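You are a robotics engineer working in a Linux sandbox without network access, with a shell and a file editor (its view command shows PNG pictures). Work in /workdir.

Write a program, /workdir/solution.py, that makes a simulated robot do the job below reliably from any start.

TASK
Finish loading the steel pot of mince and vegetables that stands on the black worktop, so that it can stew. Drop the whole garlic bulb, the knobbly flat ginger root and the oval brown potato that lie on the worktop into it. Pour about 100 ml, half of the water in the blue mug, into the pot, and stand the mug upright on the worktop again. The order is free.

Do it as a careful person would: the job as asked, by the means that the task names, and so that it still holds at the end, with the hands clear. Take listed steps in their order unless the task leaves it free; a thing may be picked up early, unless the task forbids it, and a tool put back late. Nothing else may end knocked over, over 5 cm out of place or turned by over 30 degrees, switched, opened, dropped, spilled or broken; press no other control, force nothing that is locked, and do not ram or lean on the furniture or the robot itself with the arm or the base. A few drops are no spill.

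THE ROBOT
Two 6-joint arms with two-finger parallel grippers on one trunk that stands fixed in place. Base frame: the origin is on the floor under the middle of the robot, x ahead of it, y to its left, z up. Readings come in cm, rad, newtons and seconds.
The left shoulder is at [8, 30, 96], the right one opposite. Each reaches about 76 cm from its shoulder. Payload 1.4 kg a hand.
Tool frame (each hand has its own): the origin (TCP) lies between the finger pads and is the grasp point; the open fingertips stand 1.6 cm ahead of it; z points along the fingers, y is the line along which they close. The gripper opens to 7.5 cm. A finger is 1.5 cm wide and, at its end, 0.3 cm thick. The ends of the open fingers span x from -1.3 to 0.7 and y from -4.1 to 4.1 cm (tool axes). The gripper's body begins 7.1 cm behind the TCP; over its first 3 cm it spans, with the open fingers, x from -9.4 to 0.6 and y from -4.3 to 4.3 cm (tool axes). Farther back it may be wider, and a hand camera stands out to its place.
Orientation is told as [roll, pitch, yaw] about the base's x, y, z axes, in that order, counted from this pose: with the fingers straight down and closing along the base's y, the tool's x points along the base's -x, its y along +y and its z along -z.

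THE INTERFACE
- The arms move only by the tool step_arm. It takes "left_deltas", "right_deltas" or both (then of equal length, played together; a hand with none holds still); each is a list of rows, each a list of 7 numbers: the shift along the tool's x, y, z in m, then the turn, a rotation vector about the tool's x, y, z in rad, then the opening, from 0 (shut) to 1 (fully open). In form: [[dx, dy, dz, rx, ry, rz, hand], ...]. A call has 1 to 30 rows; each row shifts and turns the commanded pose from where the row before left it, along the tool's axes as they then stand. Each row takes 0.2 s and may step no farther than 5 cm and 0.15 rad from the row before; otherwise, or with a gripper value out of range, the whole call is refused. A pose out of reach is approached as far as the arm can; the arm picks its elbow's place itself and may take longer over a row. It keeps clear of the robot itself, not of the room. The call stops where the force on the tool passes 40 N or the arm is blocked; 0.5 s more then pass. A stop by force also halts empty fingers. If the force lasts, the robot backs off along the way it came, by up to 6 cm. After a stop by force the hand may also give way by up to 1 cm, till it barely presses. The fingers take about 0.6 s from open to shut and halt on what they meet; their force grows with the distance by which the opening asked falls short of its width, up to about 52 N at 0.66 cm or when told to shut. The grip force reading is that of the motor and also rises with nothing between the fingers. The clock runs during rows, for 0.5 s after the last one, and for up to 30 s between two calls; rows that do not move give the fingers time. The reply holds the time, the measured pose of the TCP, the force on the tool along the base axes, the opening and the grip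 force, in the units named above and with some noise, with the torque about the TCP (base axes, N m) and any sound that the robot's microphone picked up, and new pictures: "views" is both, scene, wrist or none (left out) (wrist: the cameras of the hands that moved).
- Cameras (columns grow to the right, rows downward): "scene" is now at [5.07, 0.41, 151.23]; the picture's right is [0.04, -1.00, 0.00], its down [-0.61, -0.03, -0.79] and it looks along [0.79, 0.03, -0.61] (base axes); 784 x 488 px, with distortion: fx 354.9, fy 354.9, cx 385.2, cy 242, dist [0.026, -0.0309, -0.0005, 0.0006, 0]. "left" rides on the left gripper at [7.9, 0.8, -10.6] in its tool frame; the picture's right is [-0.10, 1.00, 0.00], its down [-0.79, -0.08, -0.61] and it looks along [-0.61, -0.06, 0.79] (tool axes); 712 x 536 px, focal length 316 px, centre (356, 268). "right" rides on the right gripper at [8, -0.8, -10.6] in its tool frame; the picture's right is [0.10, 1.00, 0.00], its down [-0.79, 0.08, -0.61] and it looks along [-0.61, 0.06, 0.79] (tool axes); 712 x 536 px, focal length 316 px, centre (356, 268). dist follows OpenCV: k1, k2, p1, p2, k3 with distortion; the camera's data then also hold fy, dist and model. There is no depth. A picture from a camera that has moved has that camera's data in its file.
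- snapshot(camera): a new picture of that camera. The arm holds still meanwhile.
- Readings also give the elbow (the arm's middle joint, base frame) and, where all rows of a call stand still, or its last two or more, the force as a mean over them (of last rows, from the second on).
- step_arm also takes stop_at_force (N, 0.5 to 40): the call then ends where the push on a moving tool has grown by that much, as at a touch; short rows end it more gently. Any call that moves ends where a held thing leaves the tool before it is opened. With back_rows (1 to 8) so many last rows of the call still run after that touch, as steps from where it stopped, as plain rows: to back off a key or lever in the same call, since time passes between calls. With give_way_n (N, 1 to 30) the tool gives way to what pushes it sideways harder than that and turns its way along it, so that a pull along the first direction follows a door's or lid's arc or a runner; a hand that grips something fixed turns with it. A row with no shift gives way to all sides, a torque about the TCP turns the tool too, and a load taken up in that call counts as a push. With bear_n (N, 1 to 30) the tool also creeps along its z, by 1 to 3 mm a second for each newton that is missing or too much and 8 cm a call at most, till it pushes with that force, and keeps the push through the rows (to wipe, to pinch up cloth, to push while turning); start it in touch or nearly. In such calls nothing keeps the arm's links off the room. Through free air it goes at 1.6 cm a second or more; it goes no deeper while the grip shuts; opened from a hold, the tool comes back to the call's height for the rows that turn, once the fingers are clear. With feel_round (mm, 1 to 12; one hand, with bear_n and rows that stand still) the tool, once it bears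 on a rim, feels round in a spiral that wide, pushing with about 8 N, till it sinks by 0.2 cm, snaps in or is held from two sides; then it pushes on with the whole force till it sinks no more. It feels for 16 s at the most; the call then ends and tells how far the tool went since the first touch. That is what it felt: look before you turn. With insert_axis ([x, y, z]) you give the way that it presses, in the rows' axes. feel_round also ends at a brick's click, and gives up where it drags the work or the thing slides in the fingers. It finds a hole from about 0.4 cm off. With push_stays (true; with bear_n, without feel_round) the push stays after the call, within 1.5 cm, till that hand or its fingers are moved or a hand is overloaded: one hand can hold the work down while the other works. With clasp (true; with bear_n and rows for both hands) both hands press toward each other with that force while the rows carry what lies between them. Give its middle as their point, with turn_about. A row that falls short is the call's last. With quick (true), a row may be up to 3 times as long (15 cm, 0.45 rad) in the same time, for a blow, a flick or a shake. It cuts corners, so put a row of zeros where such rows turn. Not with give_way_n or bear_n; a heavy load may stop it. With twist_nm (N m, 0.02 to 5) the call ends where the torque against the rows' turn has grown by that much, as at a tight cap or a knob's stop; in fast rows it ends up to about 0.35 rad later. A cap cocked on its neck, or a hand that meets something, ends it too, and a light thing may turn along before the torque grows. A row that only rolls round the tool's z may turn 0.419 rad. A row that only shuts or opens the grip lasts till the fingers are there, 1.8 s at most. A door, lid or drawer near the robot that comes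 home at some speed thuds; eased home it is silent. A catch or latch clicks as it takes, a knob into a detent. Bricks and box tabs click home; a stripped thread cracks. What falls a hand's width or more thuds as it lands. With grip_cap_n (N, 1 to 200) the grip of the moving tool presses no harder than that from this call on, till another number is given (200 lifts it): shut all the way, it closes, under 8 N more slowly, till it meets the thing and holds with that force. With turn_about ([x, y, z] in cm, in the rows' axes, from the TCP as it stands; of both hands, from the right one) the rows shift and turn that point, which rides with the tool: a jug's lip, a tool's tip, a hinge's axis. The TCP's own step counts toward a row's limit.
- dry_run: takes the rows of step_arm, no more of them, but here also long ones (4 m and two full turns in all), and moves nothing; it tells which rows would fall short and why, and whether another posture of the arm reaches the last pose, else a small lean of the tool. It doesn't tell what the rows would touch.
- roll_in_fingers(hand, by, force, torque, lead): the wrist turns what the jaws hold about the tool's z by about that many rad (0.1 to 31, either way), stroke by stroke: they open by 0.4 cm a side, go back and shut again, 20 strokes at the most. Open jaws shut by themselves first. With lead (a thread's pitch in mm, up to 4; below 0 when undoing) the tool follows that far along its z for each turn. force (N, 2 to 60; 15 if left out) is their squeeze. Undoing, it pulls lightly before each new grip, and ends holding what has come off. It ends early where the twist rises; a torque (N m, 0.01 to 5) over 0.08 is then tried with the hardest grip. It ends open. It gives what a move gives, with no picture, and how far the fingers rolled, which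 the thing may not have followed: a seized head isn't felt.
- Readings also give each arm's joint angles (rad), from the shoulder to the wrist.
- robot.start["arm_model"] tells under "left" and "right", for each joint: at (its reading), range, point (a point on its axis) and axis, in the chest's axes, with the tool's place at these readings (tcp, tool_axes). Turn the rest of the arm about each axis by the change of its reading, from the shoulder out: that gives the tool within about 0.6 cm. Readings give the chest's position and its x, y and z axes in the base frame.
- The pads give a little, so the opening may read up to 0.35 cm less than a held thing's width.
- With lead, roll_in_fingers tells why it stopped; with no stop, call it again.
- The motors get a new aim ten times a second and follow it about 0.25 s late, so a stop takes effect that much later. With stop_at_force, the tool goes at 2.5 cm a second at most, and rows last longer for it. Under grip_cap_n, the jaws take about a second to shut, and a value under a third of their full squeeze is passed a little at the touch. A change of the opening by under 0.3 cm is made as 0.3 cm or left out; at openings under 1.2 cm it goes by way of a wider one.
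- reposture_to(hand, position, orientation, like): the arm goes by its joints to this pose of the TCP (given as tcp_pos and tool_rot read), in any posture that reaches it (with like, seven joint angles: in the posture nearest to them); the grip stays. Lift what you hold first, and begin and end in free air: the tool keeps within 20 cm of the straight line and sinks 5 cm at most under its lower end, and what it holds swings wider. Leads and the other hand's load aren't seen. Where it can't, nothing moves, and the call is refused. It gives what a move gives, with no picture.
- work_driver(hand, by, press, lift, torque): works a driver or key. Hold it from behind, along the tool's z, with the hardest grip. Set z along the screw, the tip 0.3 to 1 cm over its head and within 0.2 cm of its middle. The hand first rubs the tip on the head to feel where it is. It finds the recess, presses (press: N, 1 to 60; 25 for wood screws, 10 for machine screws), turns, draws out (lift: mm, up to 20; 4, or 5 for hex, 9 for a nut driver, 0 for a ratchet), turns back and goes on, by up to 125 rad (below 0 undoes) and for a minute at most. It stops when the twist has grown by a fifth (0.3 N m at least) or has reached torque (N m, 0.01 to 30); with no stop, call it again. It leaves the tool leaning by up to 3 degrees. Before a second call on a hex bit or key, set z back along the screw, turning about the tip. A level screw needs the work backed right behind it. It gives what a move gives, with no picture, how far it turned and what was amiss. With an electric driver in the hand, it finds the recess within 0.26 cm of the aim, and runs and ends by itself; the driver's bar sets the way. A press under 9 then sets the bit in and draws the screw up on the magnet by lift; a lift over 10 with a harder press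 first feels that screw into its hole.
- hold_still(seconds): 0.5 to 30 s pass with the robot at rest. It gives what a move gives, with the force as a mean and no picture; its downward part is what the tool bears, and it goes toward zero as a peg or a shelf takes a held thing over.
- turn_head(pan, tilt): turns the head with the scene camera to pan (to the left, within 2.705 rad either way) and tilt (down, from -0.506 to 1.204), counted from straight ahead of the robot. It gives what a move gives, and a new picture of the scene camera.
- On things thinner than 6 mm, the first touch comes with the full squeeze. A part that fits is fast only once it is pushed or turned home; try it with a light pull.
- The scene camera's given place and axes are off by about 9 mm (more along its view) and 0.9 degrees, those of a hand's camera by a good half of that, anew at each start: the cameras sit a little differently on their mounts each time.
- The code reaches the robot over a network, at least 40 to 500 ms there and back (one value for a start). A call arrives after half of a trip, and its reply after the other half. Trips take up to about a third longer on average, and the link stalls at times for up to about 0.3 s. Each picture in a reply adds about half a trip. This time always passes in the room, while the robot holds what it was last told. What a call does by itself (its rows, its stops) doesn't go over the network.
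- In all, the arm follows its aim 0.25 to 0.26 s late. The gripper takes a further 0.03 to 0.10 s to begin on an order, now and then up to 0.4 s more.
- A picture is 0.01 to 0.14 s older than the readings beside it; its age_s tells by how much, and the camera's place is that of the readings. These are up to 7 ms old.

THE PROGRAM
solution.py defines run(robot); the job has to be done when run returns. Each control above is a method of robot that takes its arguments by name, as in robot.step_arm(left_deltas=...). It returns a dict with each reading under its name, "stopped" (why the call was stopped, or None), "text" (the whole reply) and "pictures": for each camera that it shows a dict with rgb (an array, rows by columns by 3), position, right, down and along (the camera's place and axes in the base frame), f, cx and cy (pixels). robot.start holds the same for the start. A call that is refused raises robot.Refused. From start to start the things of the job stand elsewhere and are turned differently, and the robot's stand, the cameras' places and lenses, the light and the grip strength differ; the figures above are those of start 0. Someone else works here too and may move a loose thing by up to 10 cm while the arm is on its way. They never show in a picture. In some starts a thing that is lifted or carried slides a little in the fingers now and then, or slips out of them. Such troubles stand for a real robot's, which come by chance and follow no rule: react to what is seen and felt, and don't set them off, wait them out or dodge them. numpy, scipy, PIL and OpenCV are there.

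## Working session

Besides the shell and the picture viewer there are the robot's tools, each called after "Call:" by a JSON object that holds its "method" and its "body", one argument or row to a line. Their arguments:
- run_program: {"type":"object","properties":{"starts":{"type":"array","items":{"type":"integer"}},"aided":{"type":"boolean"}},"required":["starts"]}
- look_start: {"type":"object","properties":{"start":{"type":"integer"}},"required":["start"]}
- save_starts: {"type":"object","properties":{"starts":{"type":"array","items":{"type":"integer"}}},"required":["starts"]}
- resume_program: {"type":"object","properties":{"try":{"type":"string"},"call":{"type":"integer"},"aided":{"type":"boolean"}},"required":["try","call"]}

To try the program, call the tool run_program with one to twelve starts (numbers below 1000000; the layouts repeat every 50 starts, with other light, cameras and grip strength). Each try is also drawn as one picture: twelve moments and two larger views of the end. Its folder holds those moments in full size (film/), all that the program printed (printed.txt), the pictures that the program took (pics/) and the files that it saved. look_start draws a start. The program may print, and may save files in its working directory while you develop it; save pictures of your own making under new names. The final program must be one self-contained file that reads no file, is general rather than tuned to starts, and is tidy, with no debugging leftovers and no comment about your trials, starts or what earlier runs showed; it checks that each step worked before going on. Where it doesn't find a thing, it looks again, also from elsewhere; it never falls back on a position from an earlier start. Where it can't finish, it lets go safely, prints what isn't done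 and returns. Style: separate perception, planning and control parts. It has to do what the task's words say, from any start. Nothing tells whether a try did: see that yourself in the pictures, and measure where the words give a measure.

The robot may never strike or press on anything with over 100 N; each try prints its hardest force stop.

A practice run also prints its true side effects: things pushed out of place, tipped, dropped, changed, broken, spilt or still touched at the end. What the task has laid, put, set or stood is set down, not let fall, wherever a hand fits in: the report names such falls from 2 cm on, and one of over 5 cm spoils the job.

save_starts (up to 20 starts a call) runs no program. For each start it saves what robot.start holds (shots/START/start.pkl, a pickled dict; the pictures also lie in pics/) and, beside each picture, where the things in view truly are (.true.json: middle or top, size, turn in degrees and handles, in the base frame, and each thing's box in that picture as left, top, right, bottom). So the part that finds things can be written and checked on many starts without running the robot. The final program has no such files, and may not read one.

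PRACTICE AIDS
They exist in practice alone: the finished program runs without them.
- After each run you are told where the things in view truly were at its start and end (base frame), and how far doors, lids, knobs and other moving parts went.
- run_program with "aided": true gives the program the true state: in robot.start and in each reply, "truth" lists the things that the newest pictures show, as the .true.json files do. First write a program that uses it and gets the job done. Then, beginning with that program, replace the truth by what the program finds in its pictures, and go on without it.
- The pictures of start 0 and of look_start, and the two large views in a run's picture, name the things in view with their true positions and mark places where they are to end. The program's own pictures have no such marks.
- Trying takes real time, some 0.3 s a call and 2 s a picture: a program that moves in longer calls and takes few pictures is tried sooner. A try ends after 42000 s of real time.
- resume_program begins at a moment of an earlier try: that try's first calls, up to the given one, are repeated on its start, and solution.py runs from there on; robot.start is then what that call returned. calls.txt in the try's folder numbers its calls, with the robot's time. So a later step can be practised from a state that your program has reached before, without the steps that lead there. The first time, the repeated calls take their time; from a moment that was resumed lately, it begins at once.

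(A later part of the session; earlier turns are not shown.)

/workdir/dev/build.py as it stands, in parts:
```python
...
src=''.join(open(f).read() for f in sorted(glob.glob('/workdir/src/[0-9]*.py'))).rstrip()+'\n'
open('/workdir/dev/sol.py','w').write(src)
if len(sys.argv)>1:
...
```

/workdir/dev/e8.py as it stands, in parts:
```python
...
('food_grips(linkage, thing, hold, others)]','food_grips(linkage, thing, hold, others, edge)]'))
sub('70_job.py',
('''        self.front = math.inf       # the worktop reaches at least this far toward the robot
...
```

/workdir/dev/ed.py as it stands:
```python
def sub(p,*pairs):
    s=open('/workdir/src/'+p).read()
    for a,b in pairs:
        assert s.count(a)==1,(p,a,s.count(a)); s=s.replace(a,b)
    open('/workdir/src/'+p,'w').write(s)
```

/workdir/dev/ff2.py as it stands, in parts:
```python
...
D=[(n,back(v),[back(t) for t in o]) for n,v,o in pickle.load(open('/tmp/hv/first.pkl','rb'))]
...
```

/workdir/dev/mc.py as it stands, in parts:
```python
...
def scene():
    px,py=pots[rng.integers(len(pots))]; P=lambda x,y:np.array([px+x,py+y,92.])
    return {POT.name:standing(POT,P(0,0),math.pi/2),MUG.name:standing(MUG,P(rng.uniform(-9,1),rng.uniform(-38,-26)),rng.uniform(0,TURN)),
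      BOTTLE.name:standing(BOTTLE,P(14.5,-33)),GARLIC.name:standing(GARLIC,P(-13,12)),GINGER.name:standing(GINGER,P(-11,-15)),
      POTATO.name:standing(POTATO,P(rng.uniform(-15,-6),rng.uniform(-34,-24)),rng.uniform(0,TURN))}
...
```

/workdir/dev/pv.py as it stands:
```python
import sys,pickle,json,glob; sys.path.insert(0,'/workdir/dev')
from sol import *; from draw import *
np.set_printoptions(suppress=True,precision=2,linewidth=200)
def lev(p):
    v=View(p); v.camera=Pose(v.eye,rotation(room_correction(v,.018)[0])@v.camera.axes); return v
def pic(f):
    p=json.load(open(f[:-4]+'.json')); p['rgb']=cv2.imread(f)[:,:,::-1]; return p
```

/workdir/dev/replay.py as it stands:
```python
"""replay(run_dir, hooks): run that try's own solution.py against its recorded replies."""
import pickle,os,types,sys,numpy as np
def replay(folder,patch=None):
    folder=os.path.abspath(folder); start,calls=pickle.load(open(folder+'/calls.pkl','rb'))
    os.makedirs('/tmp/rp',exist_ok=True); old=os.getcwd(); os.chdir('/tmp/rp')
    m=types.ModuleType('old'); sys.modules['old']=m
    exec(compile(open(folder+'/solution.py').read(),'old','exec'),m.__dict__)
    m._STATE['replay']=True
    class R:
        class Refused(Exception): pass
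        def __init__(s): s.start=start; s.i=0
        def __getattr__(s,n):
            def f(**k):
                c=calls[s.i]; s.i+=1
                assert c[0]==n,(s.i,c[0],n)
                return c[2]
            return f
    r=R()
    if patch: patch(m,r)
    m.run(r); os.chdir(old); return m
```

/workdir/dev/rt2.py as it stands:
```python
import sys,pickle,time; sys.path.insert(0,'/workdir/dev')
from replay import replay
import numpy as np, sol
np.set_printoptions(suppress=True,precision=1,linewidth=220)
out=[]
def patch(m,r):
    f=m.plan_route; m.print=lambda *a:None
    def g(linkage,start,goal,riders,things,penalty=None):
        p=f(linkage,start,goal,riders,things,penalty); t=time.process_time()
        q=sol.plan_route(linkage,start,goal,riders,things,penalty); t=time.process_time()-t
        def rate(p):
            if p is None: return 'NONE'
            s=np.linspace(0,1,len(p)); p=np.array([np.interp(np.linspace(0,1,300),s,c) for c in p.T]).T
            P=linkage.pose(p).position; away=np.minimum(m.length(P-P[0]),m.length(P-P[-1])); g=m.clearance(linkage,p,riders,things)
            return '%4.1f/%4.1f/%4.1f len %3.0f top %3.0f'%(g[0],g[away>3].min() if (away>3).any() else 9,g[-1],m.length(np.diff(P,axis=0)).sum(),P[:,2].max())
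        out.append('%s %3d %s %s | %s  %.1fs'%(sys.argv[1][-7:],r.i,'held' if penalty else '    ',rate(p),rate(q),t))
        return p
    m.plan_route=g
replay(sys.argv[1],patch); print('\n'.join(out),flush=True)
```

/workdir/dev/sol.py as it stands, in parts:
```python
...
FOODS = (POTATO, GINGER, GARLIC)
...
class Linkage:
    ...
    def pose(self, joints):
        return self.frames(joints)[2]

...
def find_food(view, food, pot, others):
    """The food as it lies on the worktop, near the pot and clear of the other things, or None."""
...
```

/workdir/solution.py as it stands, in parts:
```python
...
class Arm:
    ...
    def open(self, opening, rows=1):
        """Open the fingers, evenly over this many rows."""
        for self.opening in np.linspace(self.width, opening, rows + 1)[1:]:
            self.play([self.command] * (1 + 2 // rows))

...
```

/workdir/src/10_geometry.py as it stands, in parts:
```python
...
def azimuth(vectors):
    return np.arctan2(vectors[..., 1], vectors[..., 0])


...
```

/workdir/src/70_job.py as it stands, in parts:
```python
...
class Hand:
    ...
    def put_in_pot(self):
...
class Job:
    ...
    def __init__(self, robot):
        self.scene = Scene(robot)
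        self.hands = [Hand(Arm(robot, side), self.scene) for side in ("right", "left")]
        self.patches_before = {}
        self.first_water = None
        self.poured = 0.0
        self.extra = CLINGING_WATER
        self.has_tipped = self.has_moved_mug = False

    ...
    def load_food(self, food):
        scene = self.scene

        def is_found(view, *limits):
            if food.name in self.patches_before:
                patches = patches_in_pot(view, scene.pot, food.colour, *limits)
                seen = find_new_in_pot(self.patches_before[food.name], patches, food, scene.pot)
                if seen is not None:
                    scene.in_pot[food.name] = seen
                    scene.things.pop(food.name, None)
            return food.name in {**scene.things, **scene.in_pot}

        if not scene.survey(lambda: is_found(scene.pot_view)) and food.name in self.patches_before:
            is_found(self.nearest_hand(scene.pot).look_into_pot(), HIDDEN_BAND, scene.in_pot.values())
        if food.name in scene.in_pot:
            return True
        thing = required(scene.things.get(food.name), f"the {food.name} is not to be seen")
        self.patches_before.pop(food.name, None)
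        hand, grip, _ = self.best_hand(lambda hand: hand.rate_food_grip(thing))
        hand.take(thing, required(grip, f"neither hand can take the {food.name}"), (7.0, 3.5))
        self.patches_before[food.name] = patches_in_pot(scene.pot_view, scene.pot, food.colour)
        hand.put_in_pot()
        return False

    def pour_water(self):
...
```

```bash
cd /workdir; sed -i 's/m.print=lambda \*a:None/m.print=lambda *a,**k:None/' dev/rt2.py; cat dev/dry.py; export OMP_NUM_THREADS=1 OPENBLAS_NUM_THREADS=1; (ls -d runs/024_start{39,42,43,44,45,47,48,49,73,46} | xargs -P 2 -n 1 python3 dev/rt2.py > /tmp/rt2.log 2>&1 &); for i in $(seq 30); do sleep 3; [ $(wc -l < /tmp/rt2.log) -gt 20 ] && break; done; cat /tmp/rt2.log
```

```text
_full=_run
def _run(robot):
    if 'truth' not in robot.start: return _full(robot)
    _tip=Hand.tip; _pw=Job.pour_water; _shut=Arm.shut
    Hand.tip=lambda h,p,t,s:_tip(h,p,min(t,tilt_keeping(h.water)-TILT_RESERVE),s)
    def pw(j):
        if j.has_tipped:
            j.scene.survey(lambda: MUG.name in j.scene.things); return True
        return _pw(j)
    Job.pour_water=pw
    def shut(a,s):
        h=[h for h in _STATE['job'].hands if h.arm is a][0]; _shut(a,s)
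        t=_truth(h.held.shape.name)
        P('TAKEN',h.held.shape.name,a.side,'w',a.width,'home',h.home.position,_d(azimuth(h.home.pose.axes[:,0])),'truth',t and (t['centre'],t['yaw'],t['tilt']))
    Arm.shut=shut
    _full(robot)
start39  11      17.4/ 2.6/ 2.8 len  60 top 111 | 17.4/ 2.4/ 2.8 len  57 top 111  0.3s
start39  20 held  0.1/ 3.0/ 0.1 len  43 top 111 |  0.1/ 2.4/ 0.1 len  45 top 113  0.7s
start39  26       1.4/ 2.6/17.4 len  49 top 111 |  1.4/ 2.6/17.4 len  49 top 113  0.3s
start39  29      17.9/ 3.0/ 1.7 len  50 top 112 | 17.9/ 3.9/ 1.7 len  52 top 112  0.3s
start39  39 held -1.2/ 1.5/ 1.6 len  40 top 113 | -1.2/ 1.6/ 1.6 len  39 top 113  0.7s
start39  43       1.5/ 2.7/17.3 len  53 top 111 |  1.5/ 2.8/17.3 len  53 top 111  0.3s
start39  46      17.4/ 6.2/ 4.1 len  27 top 111 | 17.4/ 6.2/ 4.1 len  27 top 111  0.0s
start39  57 held  0.8/ 2.4/ 1.8 len  41 top 111 |  0.8/ 2.0/ 1.8 len  41 top 108  0.7s
start39  61       1.7/ 2.2/18.0 len  54 top 113 |  1.7/ 3.0/18.0 len  53 top 112  0.4s
start39  64      17.2/ 4.9/ 3.8 len  44 top 113 | 17.2/ 4.9/ 3.8 len  44 top 113  0.0s
start39  66       3.2/ 3.2/ 2.4 len   7 top 108 |  3.2/ 3.4/ 2.4 len   7 top 108  0.3s
start39  80 held  1.8/ 3.5/ 1.9 len  19 top 105 |  1.8/ 3.0/ 1.9 len  19 top 105  0.4s
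start42  11      17.3/ 3.6/ 1.5 len  64 top 111 | 17.3/ 3.3/ 1.5 len  63 top 111  0.3s
start42  19 held -1.0/ 2.0/ 0.3 len  45 top 113 | -1.0/ 1.5/ 0.3 len  45 top 113  0.5s
start42  21 held  6.0/ 3.2/ 0.6 len  22 top 111 |  6.0/ 3.3/ 0.6 len  22 top 111  0.5s
start42  33       0.5/ 2.8/17.3 len  66 top 111 |  0.5/ 3.3/17.3 len  66 top 111  0.3s
start42  35      17.5/ 2.7/ 2.4 len  63 top 111 | 17.5/ 3.4/ 2.4 len  63 top 111  0.3s
start42  43 held -1.2/ 1.6/ 0.6 len  42 top 111 | -1.2/ 1.4/ 0.6 len  46 top 113  0.5s
start42  49       1.0/ 2.4/17.4 len  52 top 111 |  1.0/ 2.7/17.4 len  56 top 111  0.3s
start42  52      17.2/ 2.8/ 0.8 len  49 top 111 | 17.2/ 2.7/ 0.8 len  48 top 111  0.2s
start42  59 held -1.4/ 1.9/ 1.8 len  41 top 114 | -1.4/ 1.3/ 1.8 len  43 top 113  0.6s
start42  65       1.0/ 2.8/17.4 len  68 top 112 |  1.0/ 3.1/17.4 len  67 top 115  0.3s
start42  70      17.8/ 5.8/ 4.1 len  32 top 111 | 17.8/ 5.8/ 4.1 len  32 top 111  0.0s
start42  78 held  1.4/ 2.1/ 1.8 len  41 top 109 |  1.4/ 2.6/ 1.8 len  37 top 109  0.7s
start42  82       1.4/ 2.4/17.9 len  56 top 111 |  1.4/ 2.4/17.9 len  61 top 113  0.3s
start42  85      17.7/ 5.2/ 4.4 len  48 top 114 | 17.7/ 5.2/ 4.4 len  48 top 114  0.0s
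start42  87       4.5/ 3.1/ 2.9 len   8 top 110 |  4.5/ 3.5/ 2.9 len   8 top 110  0.3s
start42  99 held  2.0/ 2.2/ 2.2 len  23 top 104 |  2.0/ 2.8/ 2.2 len  24 top 106  0.4s
start42 110       1.6/ 3.2/17.3 len  42 top 111 |  1.6/ 3.5/17.3 len  42 top 111  0.2s
start42 112      17.3/ 4.5/ 4.2 len  50 top 113 | 17.3/ 4.5/ 4.2 len  50 top 113  0.0s
start42 114       4.2/ 4.6/17.3 len  50 top 113 |  4.2/ 4.6/17.3 len  50 top 113  0.0s
start42 115      18.0/ 4.1/ 2.9 len  55 top 112 | 18.0/ 3.1/ 2.9 len  57 top 112  0.3s
start42 126 held  1.4/ 2.4/ 2.8 len  30 top 115 |  1.4/ 2.5/ 2.8 len  30 top 115  0.5s
start42 137 held  2.8/ 2.3/ 1.6 len  27 top 116 |  2.8/ 2.8/ 1.6 len  30 top 117  0.5s
start42 149       1.1/ 3.1/17.6 len  55 top 111 |  1.1/ 3.4/17.6 len  56 top 113  0.3s
```

```bash
cd /workdir; cat > dev/ff3.py <<'E'
from ff2 import *
for n,v,o in D[-14:]:
    pot=o[0]; line=n; o=list(o)
    for food in FOODS:
        f=find_food(v,food,pot,o); line+=' | None' if f is None else ' | %s %4.0f'%((f.position-pot.position)[:2].round(1),np.degrees(azimuth(f.pose.axes[:,0])))
        if f: o.append(f)
    print(line,flush=True)
E
time python3 dev/ff3.py; grep -E "NONE|Error" /tmp/rt2.log; grep -c start /tmp/rt2.log; awk -F'|' '{split($2,a,"/"); if (a[2]+0<1.3) print}' /tmp/rt2.log
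```

```text
023_start72 | [-14.5 -24.6]    6 | [-11.5 -15.2]   -0 | [-13.8  11.9]    0
023_start73 | [-13.7 -36.3]  -89 | [-11.3 -15.1]   -1 | [-13.5  11.9]    0
024_start39 | [ -7.9 -25.1]  166 | [-11.4 -15.1]    0 | [-13.7  11.7]    0
024_start40 | [-12.3 -24.5]    0 | [-10.8 -14.7]   -0 | [-13.1  11.6]    0
024_start41 | [-14.4 -34.5]  -75 | [-10.9 -14.8]    0 | [-13.3  11.6]    0
024_start42 | [-12.4 -24.7]   -1 | [-11.  -14.8]   -0 | [-13.3  11.7]    0
024_start43 | [-14.1 -27.3] -110 | [-11.1 -14.9]   -1 | [-13.3  11.8]    0
024_start44 | [-10.6 -36.5] -143 | [-10.8 -14.7]   -0 | [-13.1  11.6]    0
024_start45 | [-14.1 -28.7]  -83 | [-10.7 -14.6]   -0 | [-13.1  11.5]    0
024_start46 | [-12.3 -24.5]   -0 | [-10.9 -14.7]   -0 | [-13.   11.6]    0
024_start47 | [-12.7 -25.1]   -0 | [-11.3 -15.1]   -0 | [-13.5  11.9]    0
024_start48 | [-13.7 -30.7]   11 | [-11.8 -15.5]    0 | [-14.1  12.1]    0
024_start49 | [-12.2 -24.5]   -1 | [-10.9 -14.7]   -1 | [-13.   11.7]    0
024_start73 | [-13.7 -36.3]  -89 | [-11.3 -15.1]   -0 | [-13.5  11.9]    0
35
real	0m32.479s
user	0m21.365s
sys	0m0.547s
```

Call:
{"method": "run_program", "body": {
  "starts": [39,40,41,45,46,49,94],
  "aided": true
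}}

```text
start 39: the program ran to its end; ended at 381 s after 142 calls; force stops 0; side effects: none; picture: runs/025_start39/film.png
truly, at the start (base frame, cm): garlic bulb middle [53.0, 28.3, 94.6], turned -90.0 degrees; steel pot middle [66.0, 16.3, 97.3], turned -90.0 degrees; ginger root middle [55.0, 1.3, 93.4], turned 0.0 degrees; potato middle [58.4, -8.7, 94.6], turned 167.0 degrees; mug middle [60.6, -19.4, 96.7], turned -9.0 degrees; black worktop top [84.0, -41.0, 92.0], turned -90.0 degrees; front right burner knob middle [57.3, 48.0, 82.8], turned to 0.0 degrees (shut 0.0, open 170.0); wooden spoon middle [64.1, -31.7, 92.6], turned 0.0 degrees; garlic paste jar middle [64.0, -45.0, 97.1], turned -90.0 degrees; back right burner knob middle [57.3, 55.5, 82.8], turned to 0.0 degrees (shut 0.0, open 170.0); jar lid middle [64.0, -45.0, 102.0], turned -90.0 degrees; top drawer middle [72.7, 13.0, 78.9], slid to 0.0 (shut 0.0, open 47.5); left pan cupboard door middle [52.9, -29.1, 51.6], turned to 0.0 degrees (shut 0.0, open 108.0); second drawer middle [72.7, 13.0, 64.3], slid to 0.0 (shut 0.0, open 47.5); medium burner cap middle [74.2, 58.1, 91.9], turned -90.0 degrees; onion bowl middle [83.5, -29.2, 95.7], turned -90.0 degrees
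truly, at the end (base frame, cm): garlic bulb middle [56.5, 12.9, 97.0], turned 11.0 degrees; steel pot middle [66.0, 16.3, 97.3], turned -90.0 degrees; ginger root middle [60.4, 8.7, 95.7], turned -5.0 degrees; potato middle [60.9, 17.1, 96.2], turned 167.0 degrees; mug middle [56.7, 2.0, 96.7], turned -12.0 degrees; black worktop top [84.0, -41.0, 92.0], turned -90.0 degrees; jar lid middle [64.0, -45.0, 102.0], turned -90.0 degrees; front right burner knob middle [57.3, 48.0, 82.8], turned to 0.0 degrees (shut 0.0, open 170.0); garlic paste jar middle [64.0, -45.0, 97.1], turned -90.0 degrees; back right burner knob middle [57.3, 55.5, 82.8], turned to 0.0 degrees (shut 0.0, open 170.0)
truly, parts that move: front right burner knob turns from 0 (shut) to 170 (open) degrees: 0 at the start, 0 to 0 on the way, 0 at the end; back right burner knob turns from 0 (shut) to 170 (open) degrees: 0 at the start, 0 to 0 on the way, 0 at the end; top drawer slides from 0 (shut) to 475 (open) mm: 0 at the start, 0 to 0 on the way, 0 at the end; left pan cupboard door turns from 0 (shut) to 108 (open) degrees: 0 at the start, 0 to 0 on the way, 0 at the end; second drawer slides from 0 (shut) to 475 (open) mm: 0 at the start, 0 to 0 on the way, 0 at the end
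Done: the three foods are in the pot, and about 2 ml of water.

start 40: the program ran to its end; ended at 363 s after 135 calls; force stops 0; side effects: none; picture: runs/025_start40/film.png
truly, at the start (base frame, cm): garlic bulb middle [53.0, 22.0, 94.6], turned -90.0 degrees; steel pot middle [66.0, 10.0, 97.3], turned -90.0 degrees; ginger root middle [55.0, -5.0, 93.4], turned 0.0 degrees; potato middle [53.5, -15.0, 94.6], turned 0.0 degrees; mug middle [67.1, -21.9, 96.7], turned 106.0 degrees; black worktop top [84.0, -51.0, 92.0], turned -90.0 degrees; front right burner knob middle [57.3, 38.0, 82.8], turned to 0.0 degrees (shut 0.0, open 170.0); back right burner knob middle [57.3, 45.5, 82.8], turned to 0.0 degrees (shut 0.0, open 170.0); wooden spoon middle [64.1, -38.0, 92.6], turned 0.0 degrees; garlic paste jar middle [64.0, -55.0, 97.1], turned -90.0 degrees; jar lid middle [64.0, -55.0, 102.0], turned -90.0 degrees; medium burner cap middle [74.2, 48.1, 91.9], turned -90.0 degrees; left pan cupboard door middle [52.9, -39.1, 51.6], turned to 0.0 degrees (shut 0.0, open 108.0); top drawer middle [72.7, 3.0, 78.9], slid to 0.0 (shut 0.0, open 47.5); sunflower oil bottle middle [80.5, -23.0, 105.6], turned -120.0 degrees; onion bowl middle [83.5, -35.5, 95.7], turned -90.0 degrees
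truly, at the end (base frame, cm): garlic bulb middle [67.2, 16.6, 98.2], turned -92.0 degrees; steel pot middle [66.0, 10.0, 97.3], turned -90.0 degrees; ginger root middle [62.3, 5.3, 96.3], turned 37.0 degrees; potato middle [58.1, 11.0, 96.2], turned -8.0 degrees; mug middle [55.5, -7.3, 96.7], turned 114.0 degrees; black worktop top [84.0, -51.0, 92.0], turned -90.0 degrees; jar lid middle [64.0, -55.0, 102.0], turned -90.0 degrees; back right burner knob middle [57.3, 45.5, 82.8], turned to 0.0 degrees (shut 0.0, open 170.0); front right burner knob middle [57.3, 38.0, 82.8], turned to 0.0 degrees (shut 0.0, open 170.0); garlic paste jar middle [64.0, -55.0, 97.1], turned -90.0 degrees; wooden spoon middle [64.1, -38.0, 92.6], turned 0.0 degrees
truly, parts that move: front right burner knob turns from 0 (shut) to 170 (open) degrees: 0 at the start, 0 to 0 on the way, 0 at the end; back right burner knob turns from 0 (shut) to 170 (open) degrees: 0 at the start, 0 to 0 on the way, 0 at the end; left pan cupboard door turns from 0 (shut) to 108 (open) degrees: 0 at the start, 0 to 0 on the way, 0 at the end; top drawer slides from 0 (shut) to 475 (open) mm: 0 at the start, 0 to 0 on the way, 0 at the end; second drawer slides from 0 (shut) to 475 (open) mm: 0 at the start, 0 to 0 on the way, 0 at the end
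Done: the three foods are in the pot, and about 2 ml of water.

start 41: the program ran to its end; ended at 610 s after 235 calls; force stops 0; side effects: none; picture: runs/025_start41/film.png
truly, at the start (base frame, cm): garlic bulb middle [58.0, 24.1, 94.6], turned -90.0 degrees; steel pot middle [71.0, 12.1, 97.3], turned -90.0 degrees; ginger root middle [60.0, -2.9, 93.4], turned 0.0 degrees; potato middle [56.4, -23.0, 94.6], turned -76.0 degrees; mug middle [70.3, -18.3, 96.7], turned -52.0 degrees; black worktop top [89.0, -46.0, 92.0], turned -90.0 degrees; back right burner knob middle [62.3, 50.5, 82.8], turned to 0.0 degrees (shut 0.0, open 170.0); wooden spoon middle [69.1, -35.9, 92.6], turned 0.0 degrees; garlic paste jar middle [69.0, -50.0, 97.1], turned -90.0 degrees; jar lid middle [69.0, -50.0, 102.0], turned -90.0 degrees; left pan cupboard door middle [57.9, -34.1, 51.6], turned to 0.0 degrees (shut 0.0, open 108.0); top drawer middle [77.7, 8.0, 78.9], slid to 0.0 (shut 0.0, open 47.5)
truly, at the end (base frame, cm): garlic bulb middle [60.6, 13.4, 96.1], turned -58.0 degrees; steel pot middle [71.0, 12.1, 97.3], turned -90.0 degrees; ginger root middle [66.0, 16.9, 95.8], turned -30.0 degrees; potato middle [64.9, 9.6, 96.2], turned 43.0 degrees; mug middle [59.2, -4.3, 96.7], turned -27.0 degrees; black worktop top [89.0, -46.0, 92.0], turned -90.0 degrees; jar lid middle [69.0, -50.0, 102.0], turned -90.0 degrees
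truly, parts that move: back right burner knob turns from 0 (shut) to 170 (open) degrees: 0 at the start, 0 to 0 on the way, 0 at the end; left pan cupboard door turns from 0 (shut) to 108 (open) degrees: 0 at the start, 0 to 0 on the way, 0 at the end; top drawer slides from 0 (shut) to 475 (open) mm: 0 at the start, 0 to 0 on the way, 0 at the end; second drawer slides from 0 (shut) to 475 (open) mm: 0 at the start, 0 to 0 on the way, 0 at the end; front right burner knob turns from 0 (shut) to 170 (open) degrees: 0 at the start, 0 to 0 on the way, 0 at the end
Looking again: the garlic bulb is not to be seen.
Looking again: the garlic bulb is not to be seen.
Looking again: the garlic bulb is not to be seen.
Looking again: the garlic bulb is not to be seen.
Looking again: the garlic bulb is not to be seen.
Looking again: the garlic bulb is not to be seen.
Looking again: the garlic bulb is not to be seen.
Looking again: the garlic bulb is not to be seen.
Looking again: the garlic bulb is not to be seen.
Looking again: the garlic bulb is not to be seen.
Looking again: the garlic bulb is not to be seen.
Not done: the garlic bulb is not seen in the pot.

start 45: the program ran to its end; ended at 617 s after 238 calls; force stops 0; side effects: none; picture: runs/025_start45/film.png
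truly, at the start (base frame, cm): garlic bulb middle [58.0, 23.7, 94.6], turned -90.0 degrees; steel pot middle [71.0, 11.7, 97.3], turned -90.0 degrees; ginger root middle [60.0, -3.3, 93.4], turned 0.0 degrees; potato middle [56.5, -17.8, 94.6], turned -84.0 degrees; mug middle [68.9, -21.9, 96.7], turned -55.0 degrees; black worktop top [89.0, -46.0, 92.0], turned -90.0 degrees; back right burner knob middle [62.3, 50.5, 82.8], turned to 0.0 degrees (shut 0.0, open 170.0); wooden spoon middle [69.1, -36.3, 92.6], turned 0.0 degrees; garlic paste jar middle [69.0, -50.0, 97.1], turned -90.0 degrees; jar lid middle [69.0, -50.0, 102.0], turned -90.0 degrees; left pan cupboard door middle [57.9, -34.1, 51.6], turned to 0.0 degrees (shut 0.0, open 108.0)
truly, at the end (base frame, cm): garlic bulb middle [60.9, 13.5, 95.4], turned -37.0 degrees; steel pot middle [71.0, 11.7, 97.3], turned -90.0 degrees; ginger root middle [68.3, 16.7, 96.0], turned -34.0 degrees; potato middle [64.7, 8.7, 96.2], turned -140.0 degrees; mug middle [63.0, -7.8, 96.7], turned -47.0 degrees; black worktop top [89.0, -46.0, 92.0], turned -90.0 degrees; jar lid middle [69.0, -50.0, 102.0], turned -90.0 degrees
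truly, parts that move: back right burner knob turns from 0 (shut) to 170 (open) degrees: 0 at the start, 0 to 0 on the way, 0 at the end; left pan cupboard door turns from 0 (shut) to 108 (open) degrees: 0 at the start, 0 to 0 on the way, 0 at the end; top drawer slides from 0 (shut) to 475 (open) mm: 0 at the start, 0 to 0 on the way, 0 at the end; second drawer slides from 0 (shut) to 475 (open) mm: 0 at the start, 0 to 0 on the way, 0 at the end; front right burner knob turns from 0 (shut) to 170 (open) degrees: 0 at the start, 0 to 0 on the way, 0 at the end
Looking again: the ginger root is 2.3 cm from where it was.
Looking again: the garlic bulb is not to be seen.
Looking again: the garlic bulb is not to be seen.
Looking again: the garlic bulb is not to be seen.
Looking again: the garlic bulb is not to be seen.
Looking again: the garlic bulb is not to be seen.
Looking again: the garlic bulb is not to be seen.
Looking again: the garlic bulb is not to be seen.
Looking again: the garlic bulb is not to be seen.
Looking again: the garlic bulb is not to be seen.
Looking again: the garlic bulb is not to be seen.
Looking again: the garlic bulb is not to be seen.
Not done: the garlic bulb is not seen in the pot.

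start 46: the program ran to its end; ended at 266 s after 100 calls; force stops 0; side effects: none; picture: runs/025_start46/film.png
truly, at the start (base frame, cm): garlic bulb middle [38.0, 19.2, 94.6], turned -90.0 degrees; steel pot middle [51.0, 7.2, 97.3], turned -90.0 degrees; ginger root middle [40.0, -7.8, 93.4], turned 0.0 degrees; potato middle [38.5, -17.8, 94.6], turned 0.0 degrees; mug middle [51.6, -28.7, 96.7], turned 24.0 degrees; black worktop top [69.0, -51.0, 92.0], turned -90.0 degrees; front right burner knob middle [42.3, 38.0, 82.8], turned to 0.0 degrees (shut 0.0, open 170.0); jar lid middle [49.0, -55.0, 102.0], turned -90.0 degrees; garlic paste jar middle [49.0, -55.0, 97.1], turned -90.0 degrees; back right burner knob middle [42.3, 45.5, 82.8], turned to 0.0 degrees (shut 0.0, open 170.0); wooden spoon middle [49.1, -40.8, 92.6], turned 0.0 degrees; medium burner cap middle [59.2, 48.1, 91.9], turned -90.0 degrees; oven temperature knob middle [42.3, 66.8, 82.8], turned to 0.0 degrees (shut 0.0, open 270.0); spice plate middle [47.0, -82.8, 93.3], turned -90.0 degrees
truly, at the end (base frame, cm): garlic bulb middle [49.3, 14.7, 98.0], turned -118.0 degrees; steel pot middle [51.0, 7.2, 97.3], turned -90.0 degrees; ginger root middle [56.6, 5.2, 96.0], turned -36.0 degrees; potato middle [45.7, 5.4, 96.7], turned 33.0 degrees; mug middle [51.2, -28.4, 96.7], turned 28.0 degrees; black worktop top [69.0, -51.0, 92.0], turned -90.0 degrees; jar lid middle [49.0, -55.0, 102.0], turned -90.0 degrees; garlic paste jar middle [49.0, -55.0, 97.1], turned -90.0 degrees; wooden spoon middle [49.1, -40.8, 92.6], turned 0.0 degrees; front right burner knob middle [42.3, 38.0, 82.8], turned to 0.0 degrees (shut 0.0, open 170.0); back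 right burner knob middle [42.3, 45.5, 82.8], turned to 0.0 degrees (shut 0.0, open 170.0); medium burner cap middle [59.2, 48.1, 91.9], turned -90.0 degrees; oven temperature knob middle [42.3, 66.8, 82.8], turned to 0.0 degrees (shut 0.0, open 270.0); lid middle [65.5, -25.8, 118.7], turned -120.0 degrees; sunflower oil bottle middle [65.5, -25.8, 105.6], turned -120.0 degrees
truly, parts that move: front right burner knob turns from 0 (shut) to 170 (open) degrees: 0 at the start, 0 to 0 on the way, 0 at the end; back right burner knob turns from 0 (shut) to 170 (open) degrees: 0 at the start, 0 to 0 on the way, 0 at the end; oven temperature knob turns from 0 (shut) to 270 (open) degrees: 0 at the start, 0 to 0 on the way, 0 at the end; top drawer slides from 0 (shut) to 475 (open) mm: 0 at the start, 0 to 0 on the way, 0 at the end; second drawer slides from 0 (shut) to 475 (open) mm: 0 at the start, 0 to 0 on the way, 0 at the end
Looking again: the ginger root is 2.0 cm from where it was.
Done: the three foods are in the pot, and about 0 ml of water.

start 49: the program ran to its end; ended at 318 s after 127 calls; force stops 0; side effects: none; picture: runs/025_start49/film.png
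truly, at the start (base frame, cm): garlic bulb middle [38.0, 13.5, 94.6], turned -90.0 degrees; steel pot middle [51.0, 1.5, 97.3], turned -90.0 degrees; ginger root middle [40.0, -13.5, 93.4], turned 0.0 degrees; potato middle [38.5, -23.5, 94.6], turned 0.0 degrees; mug middle [41.1, -35.0, 96.7], turned -77.0 degrees; black worktop top [69.0, -56.0, 92.0], turned -90.0 degrees; front right burner knob middle [42.3, 33.0, 82.8], turned to 0.0 degrees (shut 0.0, open 170.0); back right burner knob middle [42.3, 40.5, 82.8], turned to 0.0 degrees (shut 0.0, open 170.0); jar lid middle [49.0, -60.0, 102.0], turned -90.0 degrees; wooden spoon middle [49.1, -46.5, 92.6], turned 0.0 degrees; garlic paste jar middle [49.0, -60.0, 97.1], turned -90.0 degrees; medium burner cap middle [59.2, 43.1, 91.9], turned -90.0 degrees; oven temperature knob middle [42.3, 61.8, 82.8], turned to 0.0 degrees (shut 0.0, open 270.0); pan support middle [71.5, 42.8, 91.8], turned -90.0 degrees; sunflower oil bottle middle [65.5, -31.5, 105.6], turned -120.0 degrees
truly, at the end (base frame, cm): garlic bulb middle [57.1, -2.4, 96.7], turned -55.0 degrees; steel pot middle [51.0, 1.5, 97.3], turned -90.0 degrees; ginger root middle [46.1, 6.0, 96.3], turned 23.0 degrees; potato middle [46.2, -0.3, 96.6], turned 23.0 degrees; mug middle [41.8, -34.9, 96.7], turned -74.0 degrees; black worktop top [69.0, -56.0, 92.0], turned -90.0 degrees; jar lid middle [49.0, -60.0, 102.0], turned -90.0 degrees; wooden spoon middle [49.1, -46.5, 92.6], turned 0.0 degrees; back right burner knob middle [42.3, 40.5, 82.8], turned to 0.0 degrees (shut 0.0, open 170.0); garlic paste jar middle [49.0, -60.0, 97.1], turned -90.0 degrees; front right burner knob middle [42.3, 33.0, 82.8], turned to 0.0 degrees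 (shut 0.0, open 170.0); medium burner cap middle [59.2, 43.1, 91.9], turned -90.0 degrees; oven temperature knob middle [42.3, 61.8, 82.8], turned to 0.0 degrees (shut 0.0, open 270.0); sunflower oil bottle middle [65.5, -31.5, 105.6], turned -120.0 degrees; lid middle [65.5, -31.5, 118.7], turned -120.0 degrees; onion bowl middle [68.5, -44.0, 95.7], turned -90.0 degrees
truly, parts that move: front right burner knob turns from 0 (shut) to 170 (open) degrees: 0 at the start, 0 to 0 on the way, 0 at the end; back right burner knob turns from 0 (shut) to 170 (open) degrees: 0 at the start, 0 to 0 on the way, 0 at the end; oven temperature knob turns from 0 (shut) to 270 (open) degrees: 0 at the start, 0 to 0 on the way, 0 at the end; top drawer slides from 0 (shut) to 475 (open) mm: 0 at the start, 0 to 0 on the way, 0 at the end; second drawer slides from 0 (shut) to 475 (open) mm: 0 at the start, 0 to 0 on the way, 0 at the end
Looking again: the left arm was stopped (stopped in row 8 (left hand): the held thing left the tool; the commanded pose is now the measured one).
Looking again: the right arm was stopped (stopped in row 8 (right hand): the held thing left the tool; the commanded pose is now the measured one).
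Done: the three foods are in the pot, and about 0 ml of water.

start 94: the program ran to its end; ended at 233 s after 96 calls; force stops 0; side effects: none; picture: runs/025_start94/film.png
truly, at the start (base frame, cm): garlic bulb middle [43.0, 18.3, 94.6], turned -90.0 degrees; steel pot middle [56.0, 6.3, 97.3], turned -90.0 degrees; ginger root middle [45.0, -8.7, 93.4], turned 0.0 degrees; potato middle [45.2, -31.0, 94.6], turned -145.0 degrees; mug middle [56.7, -21.5, 96.7], turned -98.0 degrees; black worktop top [74.0, -51.0, 92.0], turned -90.0 degrees; front right burner knob middle [47.3, 38.0, 82.8], turned to 0.0 degrees (shut 0.0, open 170.0); wooden spoon middle [54.1, -41.7, 92.6], turned 0.0 degrees; garlic paste jar middle [54.0, -55.0, 97.1], turned -90.0 degrees; jar lid middle [54.0, -55.0, 102.0], turned -90.0 degrees; medium burner cap middle [64.2, 48.1, 91.9], turned -90.0 degrees; left pan cupboard door middle [42.9, -39.1, 51.6], turned to 0.0 degrees (shut 0.0, open 108.0); sunflower oil bottle middle [70.5, -26.7, 105.6], turned -120.0 degrees; top drawer middle [62.7, 3.0, 78.9], slid to 0.0 (shut 0.0, open 47.5); onion bowl middle [73.5, -39.2, 95.7], turned -90.0 degrees
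truly, at the end (base frame, cm): garlic bulb middle [48.5, 9.4, 97.3], turned -72.0 degrees; steel pot middle [56.0, 6.3, 97.3], turned -90.0 degrees; ginger root middle [53.5, 13.3, 96.4], turned -61.0 degrees; potato middle [51.6, 3.0, 96.9], turned -137.0 degrees; mug middle [56.6, -21.6, 96.7], turned -105.0 degrees; black worktop top [74.0, -51.0, 92.0], turned -90.0 degrees; jar lid middle [54.0, -55.0, 102.0], turned -90.0 degrees; garlic paste jar middle [54.0, -55.0, 97.1], turned -90.0 degrees; wooden spoon middle [54.1, -41.7, 92.6], turned 0.0 degrees; back right burner knob middle [47.3, 45.5, 82.8], turned to 0.0 degrees (shut 0.0, open 170.0); front right burner knob middle [47.3, 38.0, 82.8], turned to 0.0 degrees (shut 0.0, open 170.0); medium burner cap middle [64.2, 48.1, 91.9], turned -90.0 degrees; oven temperature knob middle [47.3, 66.8, 82.8], turned to 0.0 degrees (shut 0.0, open 270.0)
truly, parts that move: front right burner knob turns from 0 (shut) to 170 (open) degrees: 0 at the start, 0 to 0 on the way, 0 at the end; left pan cupboard door turns from 0 (shut) to 108 (open) degrees: 0 at the start, 0 to 0 on the way, 0 at the end; top drawer slides from 0 (shut) to 475 (open) mm: 0 at the start, 0 to 0 on the way, 0 at the end; back right burner knob turns from 0 (shut) to 170 (open) degrees: 0 at the start, 0 to 0 on the way, 0 at the end; oven temperature knob turns from 0 (shut) to 270 (open) degrees: 0 at the start, 0 to 0 on the way, 0 at the end; second drawer slides from 0 (shut) to 475 (open) mm: 0 at the start, 0 to 0 on the way, 0 at the end
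Done: the three foods are in the pot, and about 0 ml of water.
```

```bash
cd /workdir; grep -E "NONE|Error" /tmp/rt2.log | head; grep -c start /tmp/rt2.log; awk -F'|' '{split($2,a,"/"); if (a[2]+0<1.0) print}' /tmp/rt2.log; for s in 41 45; do echo == $s; grep -E "patch garlic|opened at" runs/025_start$s/dbg.txt | cut -c1-100 | tr '\n' ';' | cut -c1-1500; echo; done; grep -E "TAKEN|MISHAP|reached|patch" runs/025_start49/dbg.txt | cut -c1-200
```

```text
172
start43  38 held -2.0/ 0.5/ 0.1 len  55 top 116 | -2.0/ 0.4/ 0.1 len  60 top 119  0.7s
start44  34 held -1.9/ 0.9/ 0.1 len  59 top 119 | -1.9/ 0.4/ 0.1 len  59 top 119  0.7s
start45  41 held -1.6/ 0.8/ 1.9 len  42 top 111 | -1.6/ 0.7/ 1.9 len  49 top 114  0.7s
== 41
[25|58s] opened at [-5.88 -3.43 11.02] w 7.46;[42|102s] opened at [-3.93  4.47 10.05] w 7.49;[59|142s] opened at [-5.55  4.04  9.75] w 7.49;[61|149s] patch garlic bulb 0.0;[62|151s] patch garlic bulb 0.0;[63|153s] patch garlic bulb 0.0;[64|155s] patch garlic bulb 0.0;[65|157s] patch garlic bulb 0.0;[67|165s] patch garlic bulb 0.0;[69|172s] patch garlic bulb 0.0;[70|174s] patch garlic bulb 0.0;[71|177s] patch garlic bulb 0.0;[72|178s] patch garlic bulb 0.0;[73|180s] patch garlic bulb 0.0;[76|190s] patch garlic bulb 0.0;[79|199s] patch garlic bulb 0.0;[80|202s] patch garlic bulb 0.0;[81|204s] patch garlic bulb 0.0;[82|206s] patch garlic bulb 0.0;[83|208s] patch garlic bulb 0.0;[86|217s] patch garlic bulb 0.0;[89|226s] patch garlic bulb 0.0;[90|228s] patch garlic bulb 0.0;[91|230s] patch garlic bulb 0.0;[92|233s] patch garlic bulb 0.0;[93|235s] patch garlic bulb 0.0;[95|242s] patch garlic bulb 0.0;[97|250s] patch garlic bulb 0.0;[98|252s] patch garlic bulb 0.0;[99|255s] patch garlic bulb 0.0;[100|257s] patch garlic bulb 0.0;[101|259s] patch garlic bulb 0.0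;[104|269s] patch garlic bulb 0.0;[130|330s] opened at [-11.85 -15.16   8.17] w 3.62;[172|429s] opened at [-14.96 -18.05   7.9 ] w 3.62;[176|442s] patch garlic bulb 0.0;[177|444s] patch garlic bulb 0.0;[178|446s] patch garlic bulb 0.0;[179|448s] patch garlic bulb 0.0;[180|450s] patch garlic bulb 0.0;[183|460s] patch garlic bulb 0.0;[186|470s] patch garlic bulb 0.0;[187|472s] patch garlic bulb 0.0;[188|474s] patch garlic bulb 0.

== 45
[26|61s] opened at [-5.58 -2.77 10.6 ] w 7.48;[46|120s] opened at [-1.47  5.17 10.34] w 7.46;[64|161s] opened at [-4.89  4.29  9.42] w 7.46;[66|168s] patch garlic bulb 0.0;[67|170s] patch garlic bulb 0.0;[68|172s] patch garlic bulb 0.0;[69|174s] patch garlic bulb 0.0;[70|176s] patch garlic bulb 0.0;[73|185s] patch garlic bulb 0.0;[76|194s] patch garlic bulb 0.0;[77|196s] patch garlic bulb 0.0;[78|199s] patch garlic bulb 0.0;[79|201s] patch garlic bulb 0.0;[80|203s] patch garlic bulb 0.0;[83|212s] patch garlic bulb 0.0;[86|221s] patch garlic bulb 0.0;[87|223s] patch garlic bulb 0.0;[88|225s] patch garlic bulb 0.0;[89|227s] patch garlic bulb 0.0;[90|229s] patch garlic bulb 0.0;[92|237s] patch garlic bulb 0.0;[94|245s] patch garlic bulb 0.0;[95|247s] patch garlic bulb 0.0;[96|250s] patch garlic bulb 0.0;[97|252s] patch garlic bulb 0.0;[98|254s] patch garlic bulb 0.0;[101|263s] patch garlic bulb 0.0;[104|273s] patch garlic bulb 0.0;[105|275s] patch garlic bulb 0.0;[106|277s] patch garlic bulb 0.0;[107|280s] patch garlic bulb 0.0;[108|282s] patch garlic bulb 0.0;[111|291s] patch garlic bulb 0.0;[141|356s] opened at [-11.67 -15.09   7.43] w 3.56;[183|454s] opened at [ -9.75 -14.53   8.19] w 3.58;[187|465s] patch garlic bulb 0.0;[188|467s] patch garlic bulb 0.0;[189|470s] patch garlic bulb 0.0;[190|472s] patch garlic bulb 0.0;[191|474s] patch garlic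 bulb 0.0;[193|482s] patch garlic bulb 0.0;[195|490s] patch garlic bulb 0.0;[196|492s] patch garlic bulb 0.0;[197|494s] patch garlic bul

[16|41s] reached potato right q [ 20.5   3.  110.3  46.5 -21.8 -13. ] cost 0.98 width 6.4 pitch 28.9
[17|43s] TAKEN potato right w 6.21 home [ 38.39 -23.63  91.99] 0.3 truth ([38.5, -23.6, 94.6], 1.0, 1)
[24|63s] patch potato 31.4375
[34|88s] reached ginger root left q [-63.4  47.3  60.6  42.9  55.   55.8] cost 4.95 width 6.6 pitch 60.0
[35|90s] TAKEN ginger root left w 6.51 home [ 40.05 -13.7   92.  ] -0.1 truth ([40.0, -13.7, 93.4], 0.0, 0)
[37|96s] MISHAP the left arm was stopped (stopped in row 8 (left hand): the held thing left the tool; the commanded pose is now the measured one)
[44|110s] patch ginger root 0.0
[49|125s] reached ginger root right q [ 30.9  -8.9 135.7   5.1 -22.9 -18.9] cost 1.53 width 6.6 pitch 52.5
[50|127s] TAKEN ginger root right w 6.51 home [ 38.91 -16.04  92.  ] -6.2 truth ([39.0, -16.0, 93.4], -6.0, 0)
[52|132s] MISHAP the right arm was stopped (stopped in row 8 (right hand): the held thing left the tool; the commanded pose is now the measured one)
[59|143s] patch ginger root 0.0
[64|157s] reached ginger root right q [ 23.7  -5.9 125.8  21.2 -10.5 -12.9] cost 1.19 width 6.6 pitch 40.0
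[65|159s] TAKEN ginger root right w 6.45 home [ 38.73 -17.69  92.  ] -1.0 truth ([39.0, -17.5, 93.4], -2.0, 0)
[72|180s] patch ginger root 26.625
[80|201s] reached garlic bulb left q [-22.1  -6.5 129.8  12.8 -12.4 -12.8] cost 0.37 width 5.4 pitch 45.0
[81|204s] TAKEN garlic bulb left w 5.4 home [37.75 12.88 91.99] -0.0 truth ([38.1, 13.5, 94.6], -90.0, 0)
[89|226s] patch garlic bulb 20.625
[97|247s] reached mug right q [ -8.4  -7.  110.8  41.9  -8.1 -11.7] cost 0.41 width 0.7 pitch 35.0
[98|249s] TAKEN mug right w 0.66 home [ 40.39 -33.34  92.01] -78.0 truth ([41.0, -34.9, 96.8], -73.0, 1)
```

```bash
cd /workdir; cp -r src src_v8; cat > /tmp/e.py <<'E'
import sys; sys.path.insert(0,'/workdir/dev')
from ed import sub
sub('70_job.py',
('''        self.patches_before = {}
''','''        self.patches_before = {}
        self.let_go = set()
'''),
('''        if food.name in scene.in_pot:
            return True
''','''        if food.name in scene.in_pot:
            return True
        if food.name in self.let_go and food.name not in scene.things:
            print(f"The {food.name} does not show in the pot, but was let go in it and is not on the worktop.")
            return True
'''),
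('''        self.patches_before.pop(food.name, None)
''','''        self.patches_before.pop(food.name, None)
        self.let_go.discard(food.name)
'''),
('''        hand.put_in_pot()
''','''        hand.put_in_pot()
        self.let_go.add(food.name)
'''))
E
python3 /tmp/e.py; python3 dev/build.py final; python3 -c "import ast;ast.parse(open('solution.py').read());import solution;print('ok')"; awk 'length>120' solution.py; grep -c -E "truth|_DBG|pickle" solution.py; tail -12 solution.py; for d in runs/021_* runs/020_* runs/025_*; do echo $d $(stat -c %y $d/solution.py $d/calls.txt $d/film.png | cut -c12-19); done; ls -l --time-style=full-iso /tmp/rt2.log; nproc
```

```text
ok
0


def run(robot):
    job = Job(robot)
    try:
        undone = job.do()
    except Mishap as mishap:
        undone = [f"nothing is loaded, as {mishap}"]
    if undone:
        print("Not done: " + "; ".join(undone) + ".")
    else:
        print(f"Done: the three foods are in the pot, and about {job.poured:.0f} ml of water.")
runs/021_start20 04:08:42 00:00:00 00:00:00
runs/021_start21 04:08:44 00:00:00 00:00:00
runs/021_start22 04:08:44 00:00:00 00:00:00
runs/021_start23 04:08:44 00:00:00 00:00:00
runs/020_start113 00:38:02 00:00:00 00:00:00
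runs/020_start114 00:37:39 00:00:00 00:00:00
runs/020_start115 00:37:59 00:00:00 00:00:00
runs/020_start116 00:37:36 00:00:00 00:00:00
runs/020_start117 00:37:38 00:00:00 00:00:00
runs/020_start118 00:38:03 00:00:00 00:00:00
runs/020_start119 00:37:38 00:00:00 00:00:00
runs/025_start39 09:23:12 00:00:00 00:00:00
runs/025_start40 09:22:54 00:00:00 00:00:00
runs/025_start41 09:23:14 00:00:00 00:00:00
runs/025_start45 09:22:56 00:00:00 00:00:00
runs/025_start46 09:23:14 00:00:00 00:00:00
runs/025_start49 09:22:55 00:00:00 00:00:00
runs/025_start94 09:22:56 00:00:00 00:00:00
-rw-r--r-- 1 agent agent 14964 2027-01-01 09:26:04.316194511 +0000 /tmp/rt2.log
2
```

```bash
cd /workdir; for d in runs/021_* runs/020_* runs/025_* runs/019_*; do echo $d $(stat -c %y $d/solution.py $d/calls.pkl 2>/dev/null | cut -c12-19) $(stat -c %z $d/calls.txt | cut -c12-19); done
```

```text
runs/021_start20 04:08:42 06:01:37
runs/021_start21 04:08:44 04:17:14
runs/021_start22 04:08:44 04:27:56
runs/021_start23 04:08:44 06:08:52
runs/020_start113 00:38:02 03:28:14 03:37:47
runs/020_start114 00:37:39 03:28:17 03:37:49
runs/020_start115 00:37:59 03:33:43 03:42:37
runs/020_start116 00:37:36 03:18:37 03:28:51
runs/020_start117 00:37:38 03:31:37 03:41:20
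runs/020_start118 00:38:03 03:46:58 03:54:05
runs/020_start119 00:37:38 03:30:19 03:39:27
runs/025_start39 09:23:12 09:47:30 09:47:59
runs/025_start40 09:22:54 09:52:43 09:53:16
runs/025_start41 09:23:14 09:52:20 09:52:54
runs/025_start45 09:22:56 09:58:45 09:59:34
runs/025_start46 09:23:14 09:38:54 09:39:23
runs/025_start49 09:22:55 09:41:42 09:42:14
runs/025_start94 09:22:56 09:38:00 09:38:29
runs/019_start105 00:25:19 00:29:20 00:29:32
runs/019_start110 00:25:17 00:28:39 00:28:52
runs/019_start50 00:25:18 00:30:39 00:30:54
runs/019_start54 00:25:03 00:29:00 00:29:13
```

```bash
cd /workdir; python3 - <<'E'
import glob,os,re,collections
R=collections.defaultdict(list)
for d in sorted(glob.glob('runs/0*_start*')):
    try:
        t0=os.stat(d+'/solution.py').st_mtime; t1=os.stat(d+'/calls.txt').st_ctime
        f=sorted(glob.glob(d+'/film/*'))[-1]; T=int(re.findall(r'_(\d+)s',f)[0])
        p=open(d+'/printed.txt').read(); w=re.findall(r'about (\d+) ml',p)
        tip=''
        if os.path.exists(d+'/dbg.txt'):
            m=re.findall(r'\|(\d+)s\] tipped',open(d+'/dbg.txt').read()); tip='tip@'+m[0] if m else ''
        R[d[5:8]].append('%dmin/%ds%s %s'%((t1-t0)/60,T,'/'+w[0]+'ml' if w else '',tip))
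    except Exception as e: pass
for k,v in R.items(): print(k,len(v),' | '.join(v))
E
```

```text
002 1 0min/25s 
003 1 1min/34s 
004 3 1min/62s  | 1min/61s  | 1min/60s 
005 1 1min/94s 
006 1 0min/8s 
007 1 304min/412s/151ml 
008 3 131min/505s tip@424 | 108min/356s tip@287 | 218min/449s/99ml tip@258
009 1 2min/127s 
010 1 149min/321s 
011 4 95min/305s/106ml tip@241 | 117min/379s/105ml tip@302 | 118min/482s/106ml tip@409 | 16min/504s 
012 1 4min/121s 
013 6 148min/345s/100ml tip@272 | 140min/279s/100ml tip@212 | 137min/311s/91ml tip@245 | 325min/471s/97ml tip@272 | 141min/262s/112ml tip@193 | 131min/279s tip@217
014 4 93min/328s/94ml tip@266 | 100min/322s/94ml tip@253 | 22min/380s/0ml  | 109min/446s/100ml tip@375
015 1 14min/320s 
016 1 12min/312s 
017 2 4min/278s  | 4min/270s 
018 6 139min/284s/95ml tip@217 | 140min/288s/92ml tip@223 | 143min/318s/94ml tip@250 | 130min/281s/100ml tip@222 | 139min/305s/88ml tip@237 | 186min/338s/100ml tip@232
019 4 4min/114s  | 3min/105s  | 5min/175s  | 4min/121s 
020 7 179min/290s/106ml tip@222 | 180min/335s/97ml tip@270 | 184min/331s/97ml tip@264 | 171min/277s/99ml tip@213 | 183min/338s/108ml tip@268 | 196min/449s/109ml tip@375 | 181min/296s/106ml tip@227
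021 4 112min/284s/100ml  | 8min/365s  | 19min/467s  | 120min/339s/99ml 
022 8 5min/132s  | 5min/148s  | 5min/133s  | 5min/141s  | 5min/140s  | 4min/106s  | 5min/150s  | 5min/145s 
023 12 6min/121s  | 5min/133s  | 4min/107s  | 6min/143s  | 6min/142s  | 6min/147s  | 5min/133s  | 6min/138s  | 5min/106s  | 5min/127s  | 5min/129s  | 6min/135s 
024 12 14min/254s  | 36min/580s tip@432 | 14min/411s  | 30min/403s/2ml tip@354 | 26min/266s/0ml tip@220 | 28min/279s/0ml tip@235 | 32min/482s/2ml tip@442 | 31min/402s tip@291 | 30min/273s/0ml tip@226 | 31min/247s/0ml tip@204 | 30min/283s/0ml tip@236 | 31min/333s/0ml tip@283
025 7 24min/381s/2ml tip@320 | 30min/363s/2ml tip@305 | 29min/610s tip@394 | 36min/617s tip@413 | 16min/266s/0ml tip@221 | 19min/318s/0ml tip@274 | 15min/233s/0ml tip@193
```

Call:
{"method": "run_program", "body": {
  "starts": [71],
  "aided": false
}}

```text
start 71: the program ran to its end; ended at 332 s after 112 calls; force stops 0; side effects: none; picture: runs/026_start71/film.png
truly, at the start (base frame, cm): garlic bulb middle [63.0, 20.1, 94.6], turned -90.0 degrees; steel pot middle [76.0, 8.1, 97.3], turned -90.0 degrees; ginger root middle [65.0, -6.9, 93.4], turned 0.0 degrees; potato middle [61.4, -18.4, 94.6], turned -72.0 degrees; mug middle [74.1, -25.9, 96.7], turned -152.0 degrees; black worktop top [94.0, -51.0, 92.0], turned -90.0 degrees; front right burner knob middle [67.3, 38.0, 82.8], turned to 0.0 degrees (shut 0.0, open 170.0); wooden spoon middle [74.1, -39.9, 92.6], turned 0.0 degrees; garlic paste jar middle [74.0, -55.0, 97.1], turned -90.0 degrees; left pan cupboard door middle [62.9, -39.1, 51.6], turned to 0.0 degrees (shut 0.0, open 108.0); jar lid middle [74.0, -55.0, 102.0], turned -90.0 degrees
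truly, at the end (base frame, cm): garlic bulb middle [72.3, 16.3, 97.7], turned -18.0 degrees; steel pot middle [76.0, 8.1, 97.3], turned -90.0 degrees; ginger root middle [73.1, 1.2, 96.6], turned 49.0 degrees; potato middle [69.9, 8.0, 96.6], turned -126.0 degrees; mug middle [74.1, -25.9, 96.7], turned -152.0 degrees; black worktop top [94.0, -51.0, 92.0], turned -90.0 degrees
truly, parts that move: front right burner knob turns from 0 (shut) to 170 (open) degrees: 0 at the start, 0 to 0 on the way, 0 at the end; left pan cupboard door turns from 0 (shut) to 108 (open) degrees: 0 at the start, 0 to 0 on the way, 0 at the end; top drawer slides from 0 (shut) to 475 (open) mm: 0 at the start, 0 to 0 on the way, 0 at the end; second drawer slides from 0 (shut) to 475 (open) mm: 0 at the start, 0 to 0 on the way, 0 at the end; back right burner knob turns from 0 (shut) to 170 (open) degrees: 0 at the start, 0 to 0 on the way, 0 at the end
Looking again: the mug cannot be taken.
Looking again: the mug cannot be taken.
Looking again: the mug cannot be taken.
Looking again: the mug cannot be taken.
Looking again: the mug cannot be taken.
Looking again: the mug cannot be taken.
Looking again: the mug cannot be taken.
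Looking again: the mug cannot be taken.
Looking again: the mug cannot be taken.
Looking again: the mug cannot be taken.
Looking again: the mug cannot be taken.
Looking again: the mug cannot be taken.
Not done: the water is not poured, or the mug not stood up again.
```

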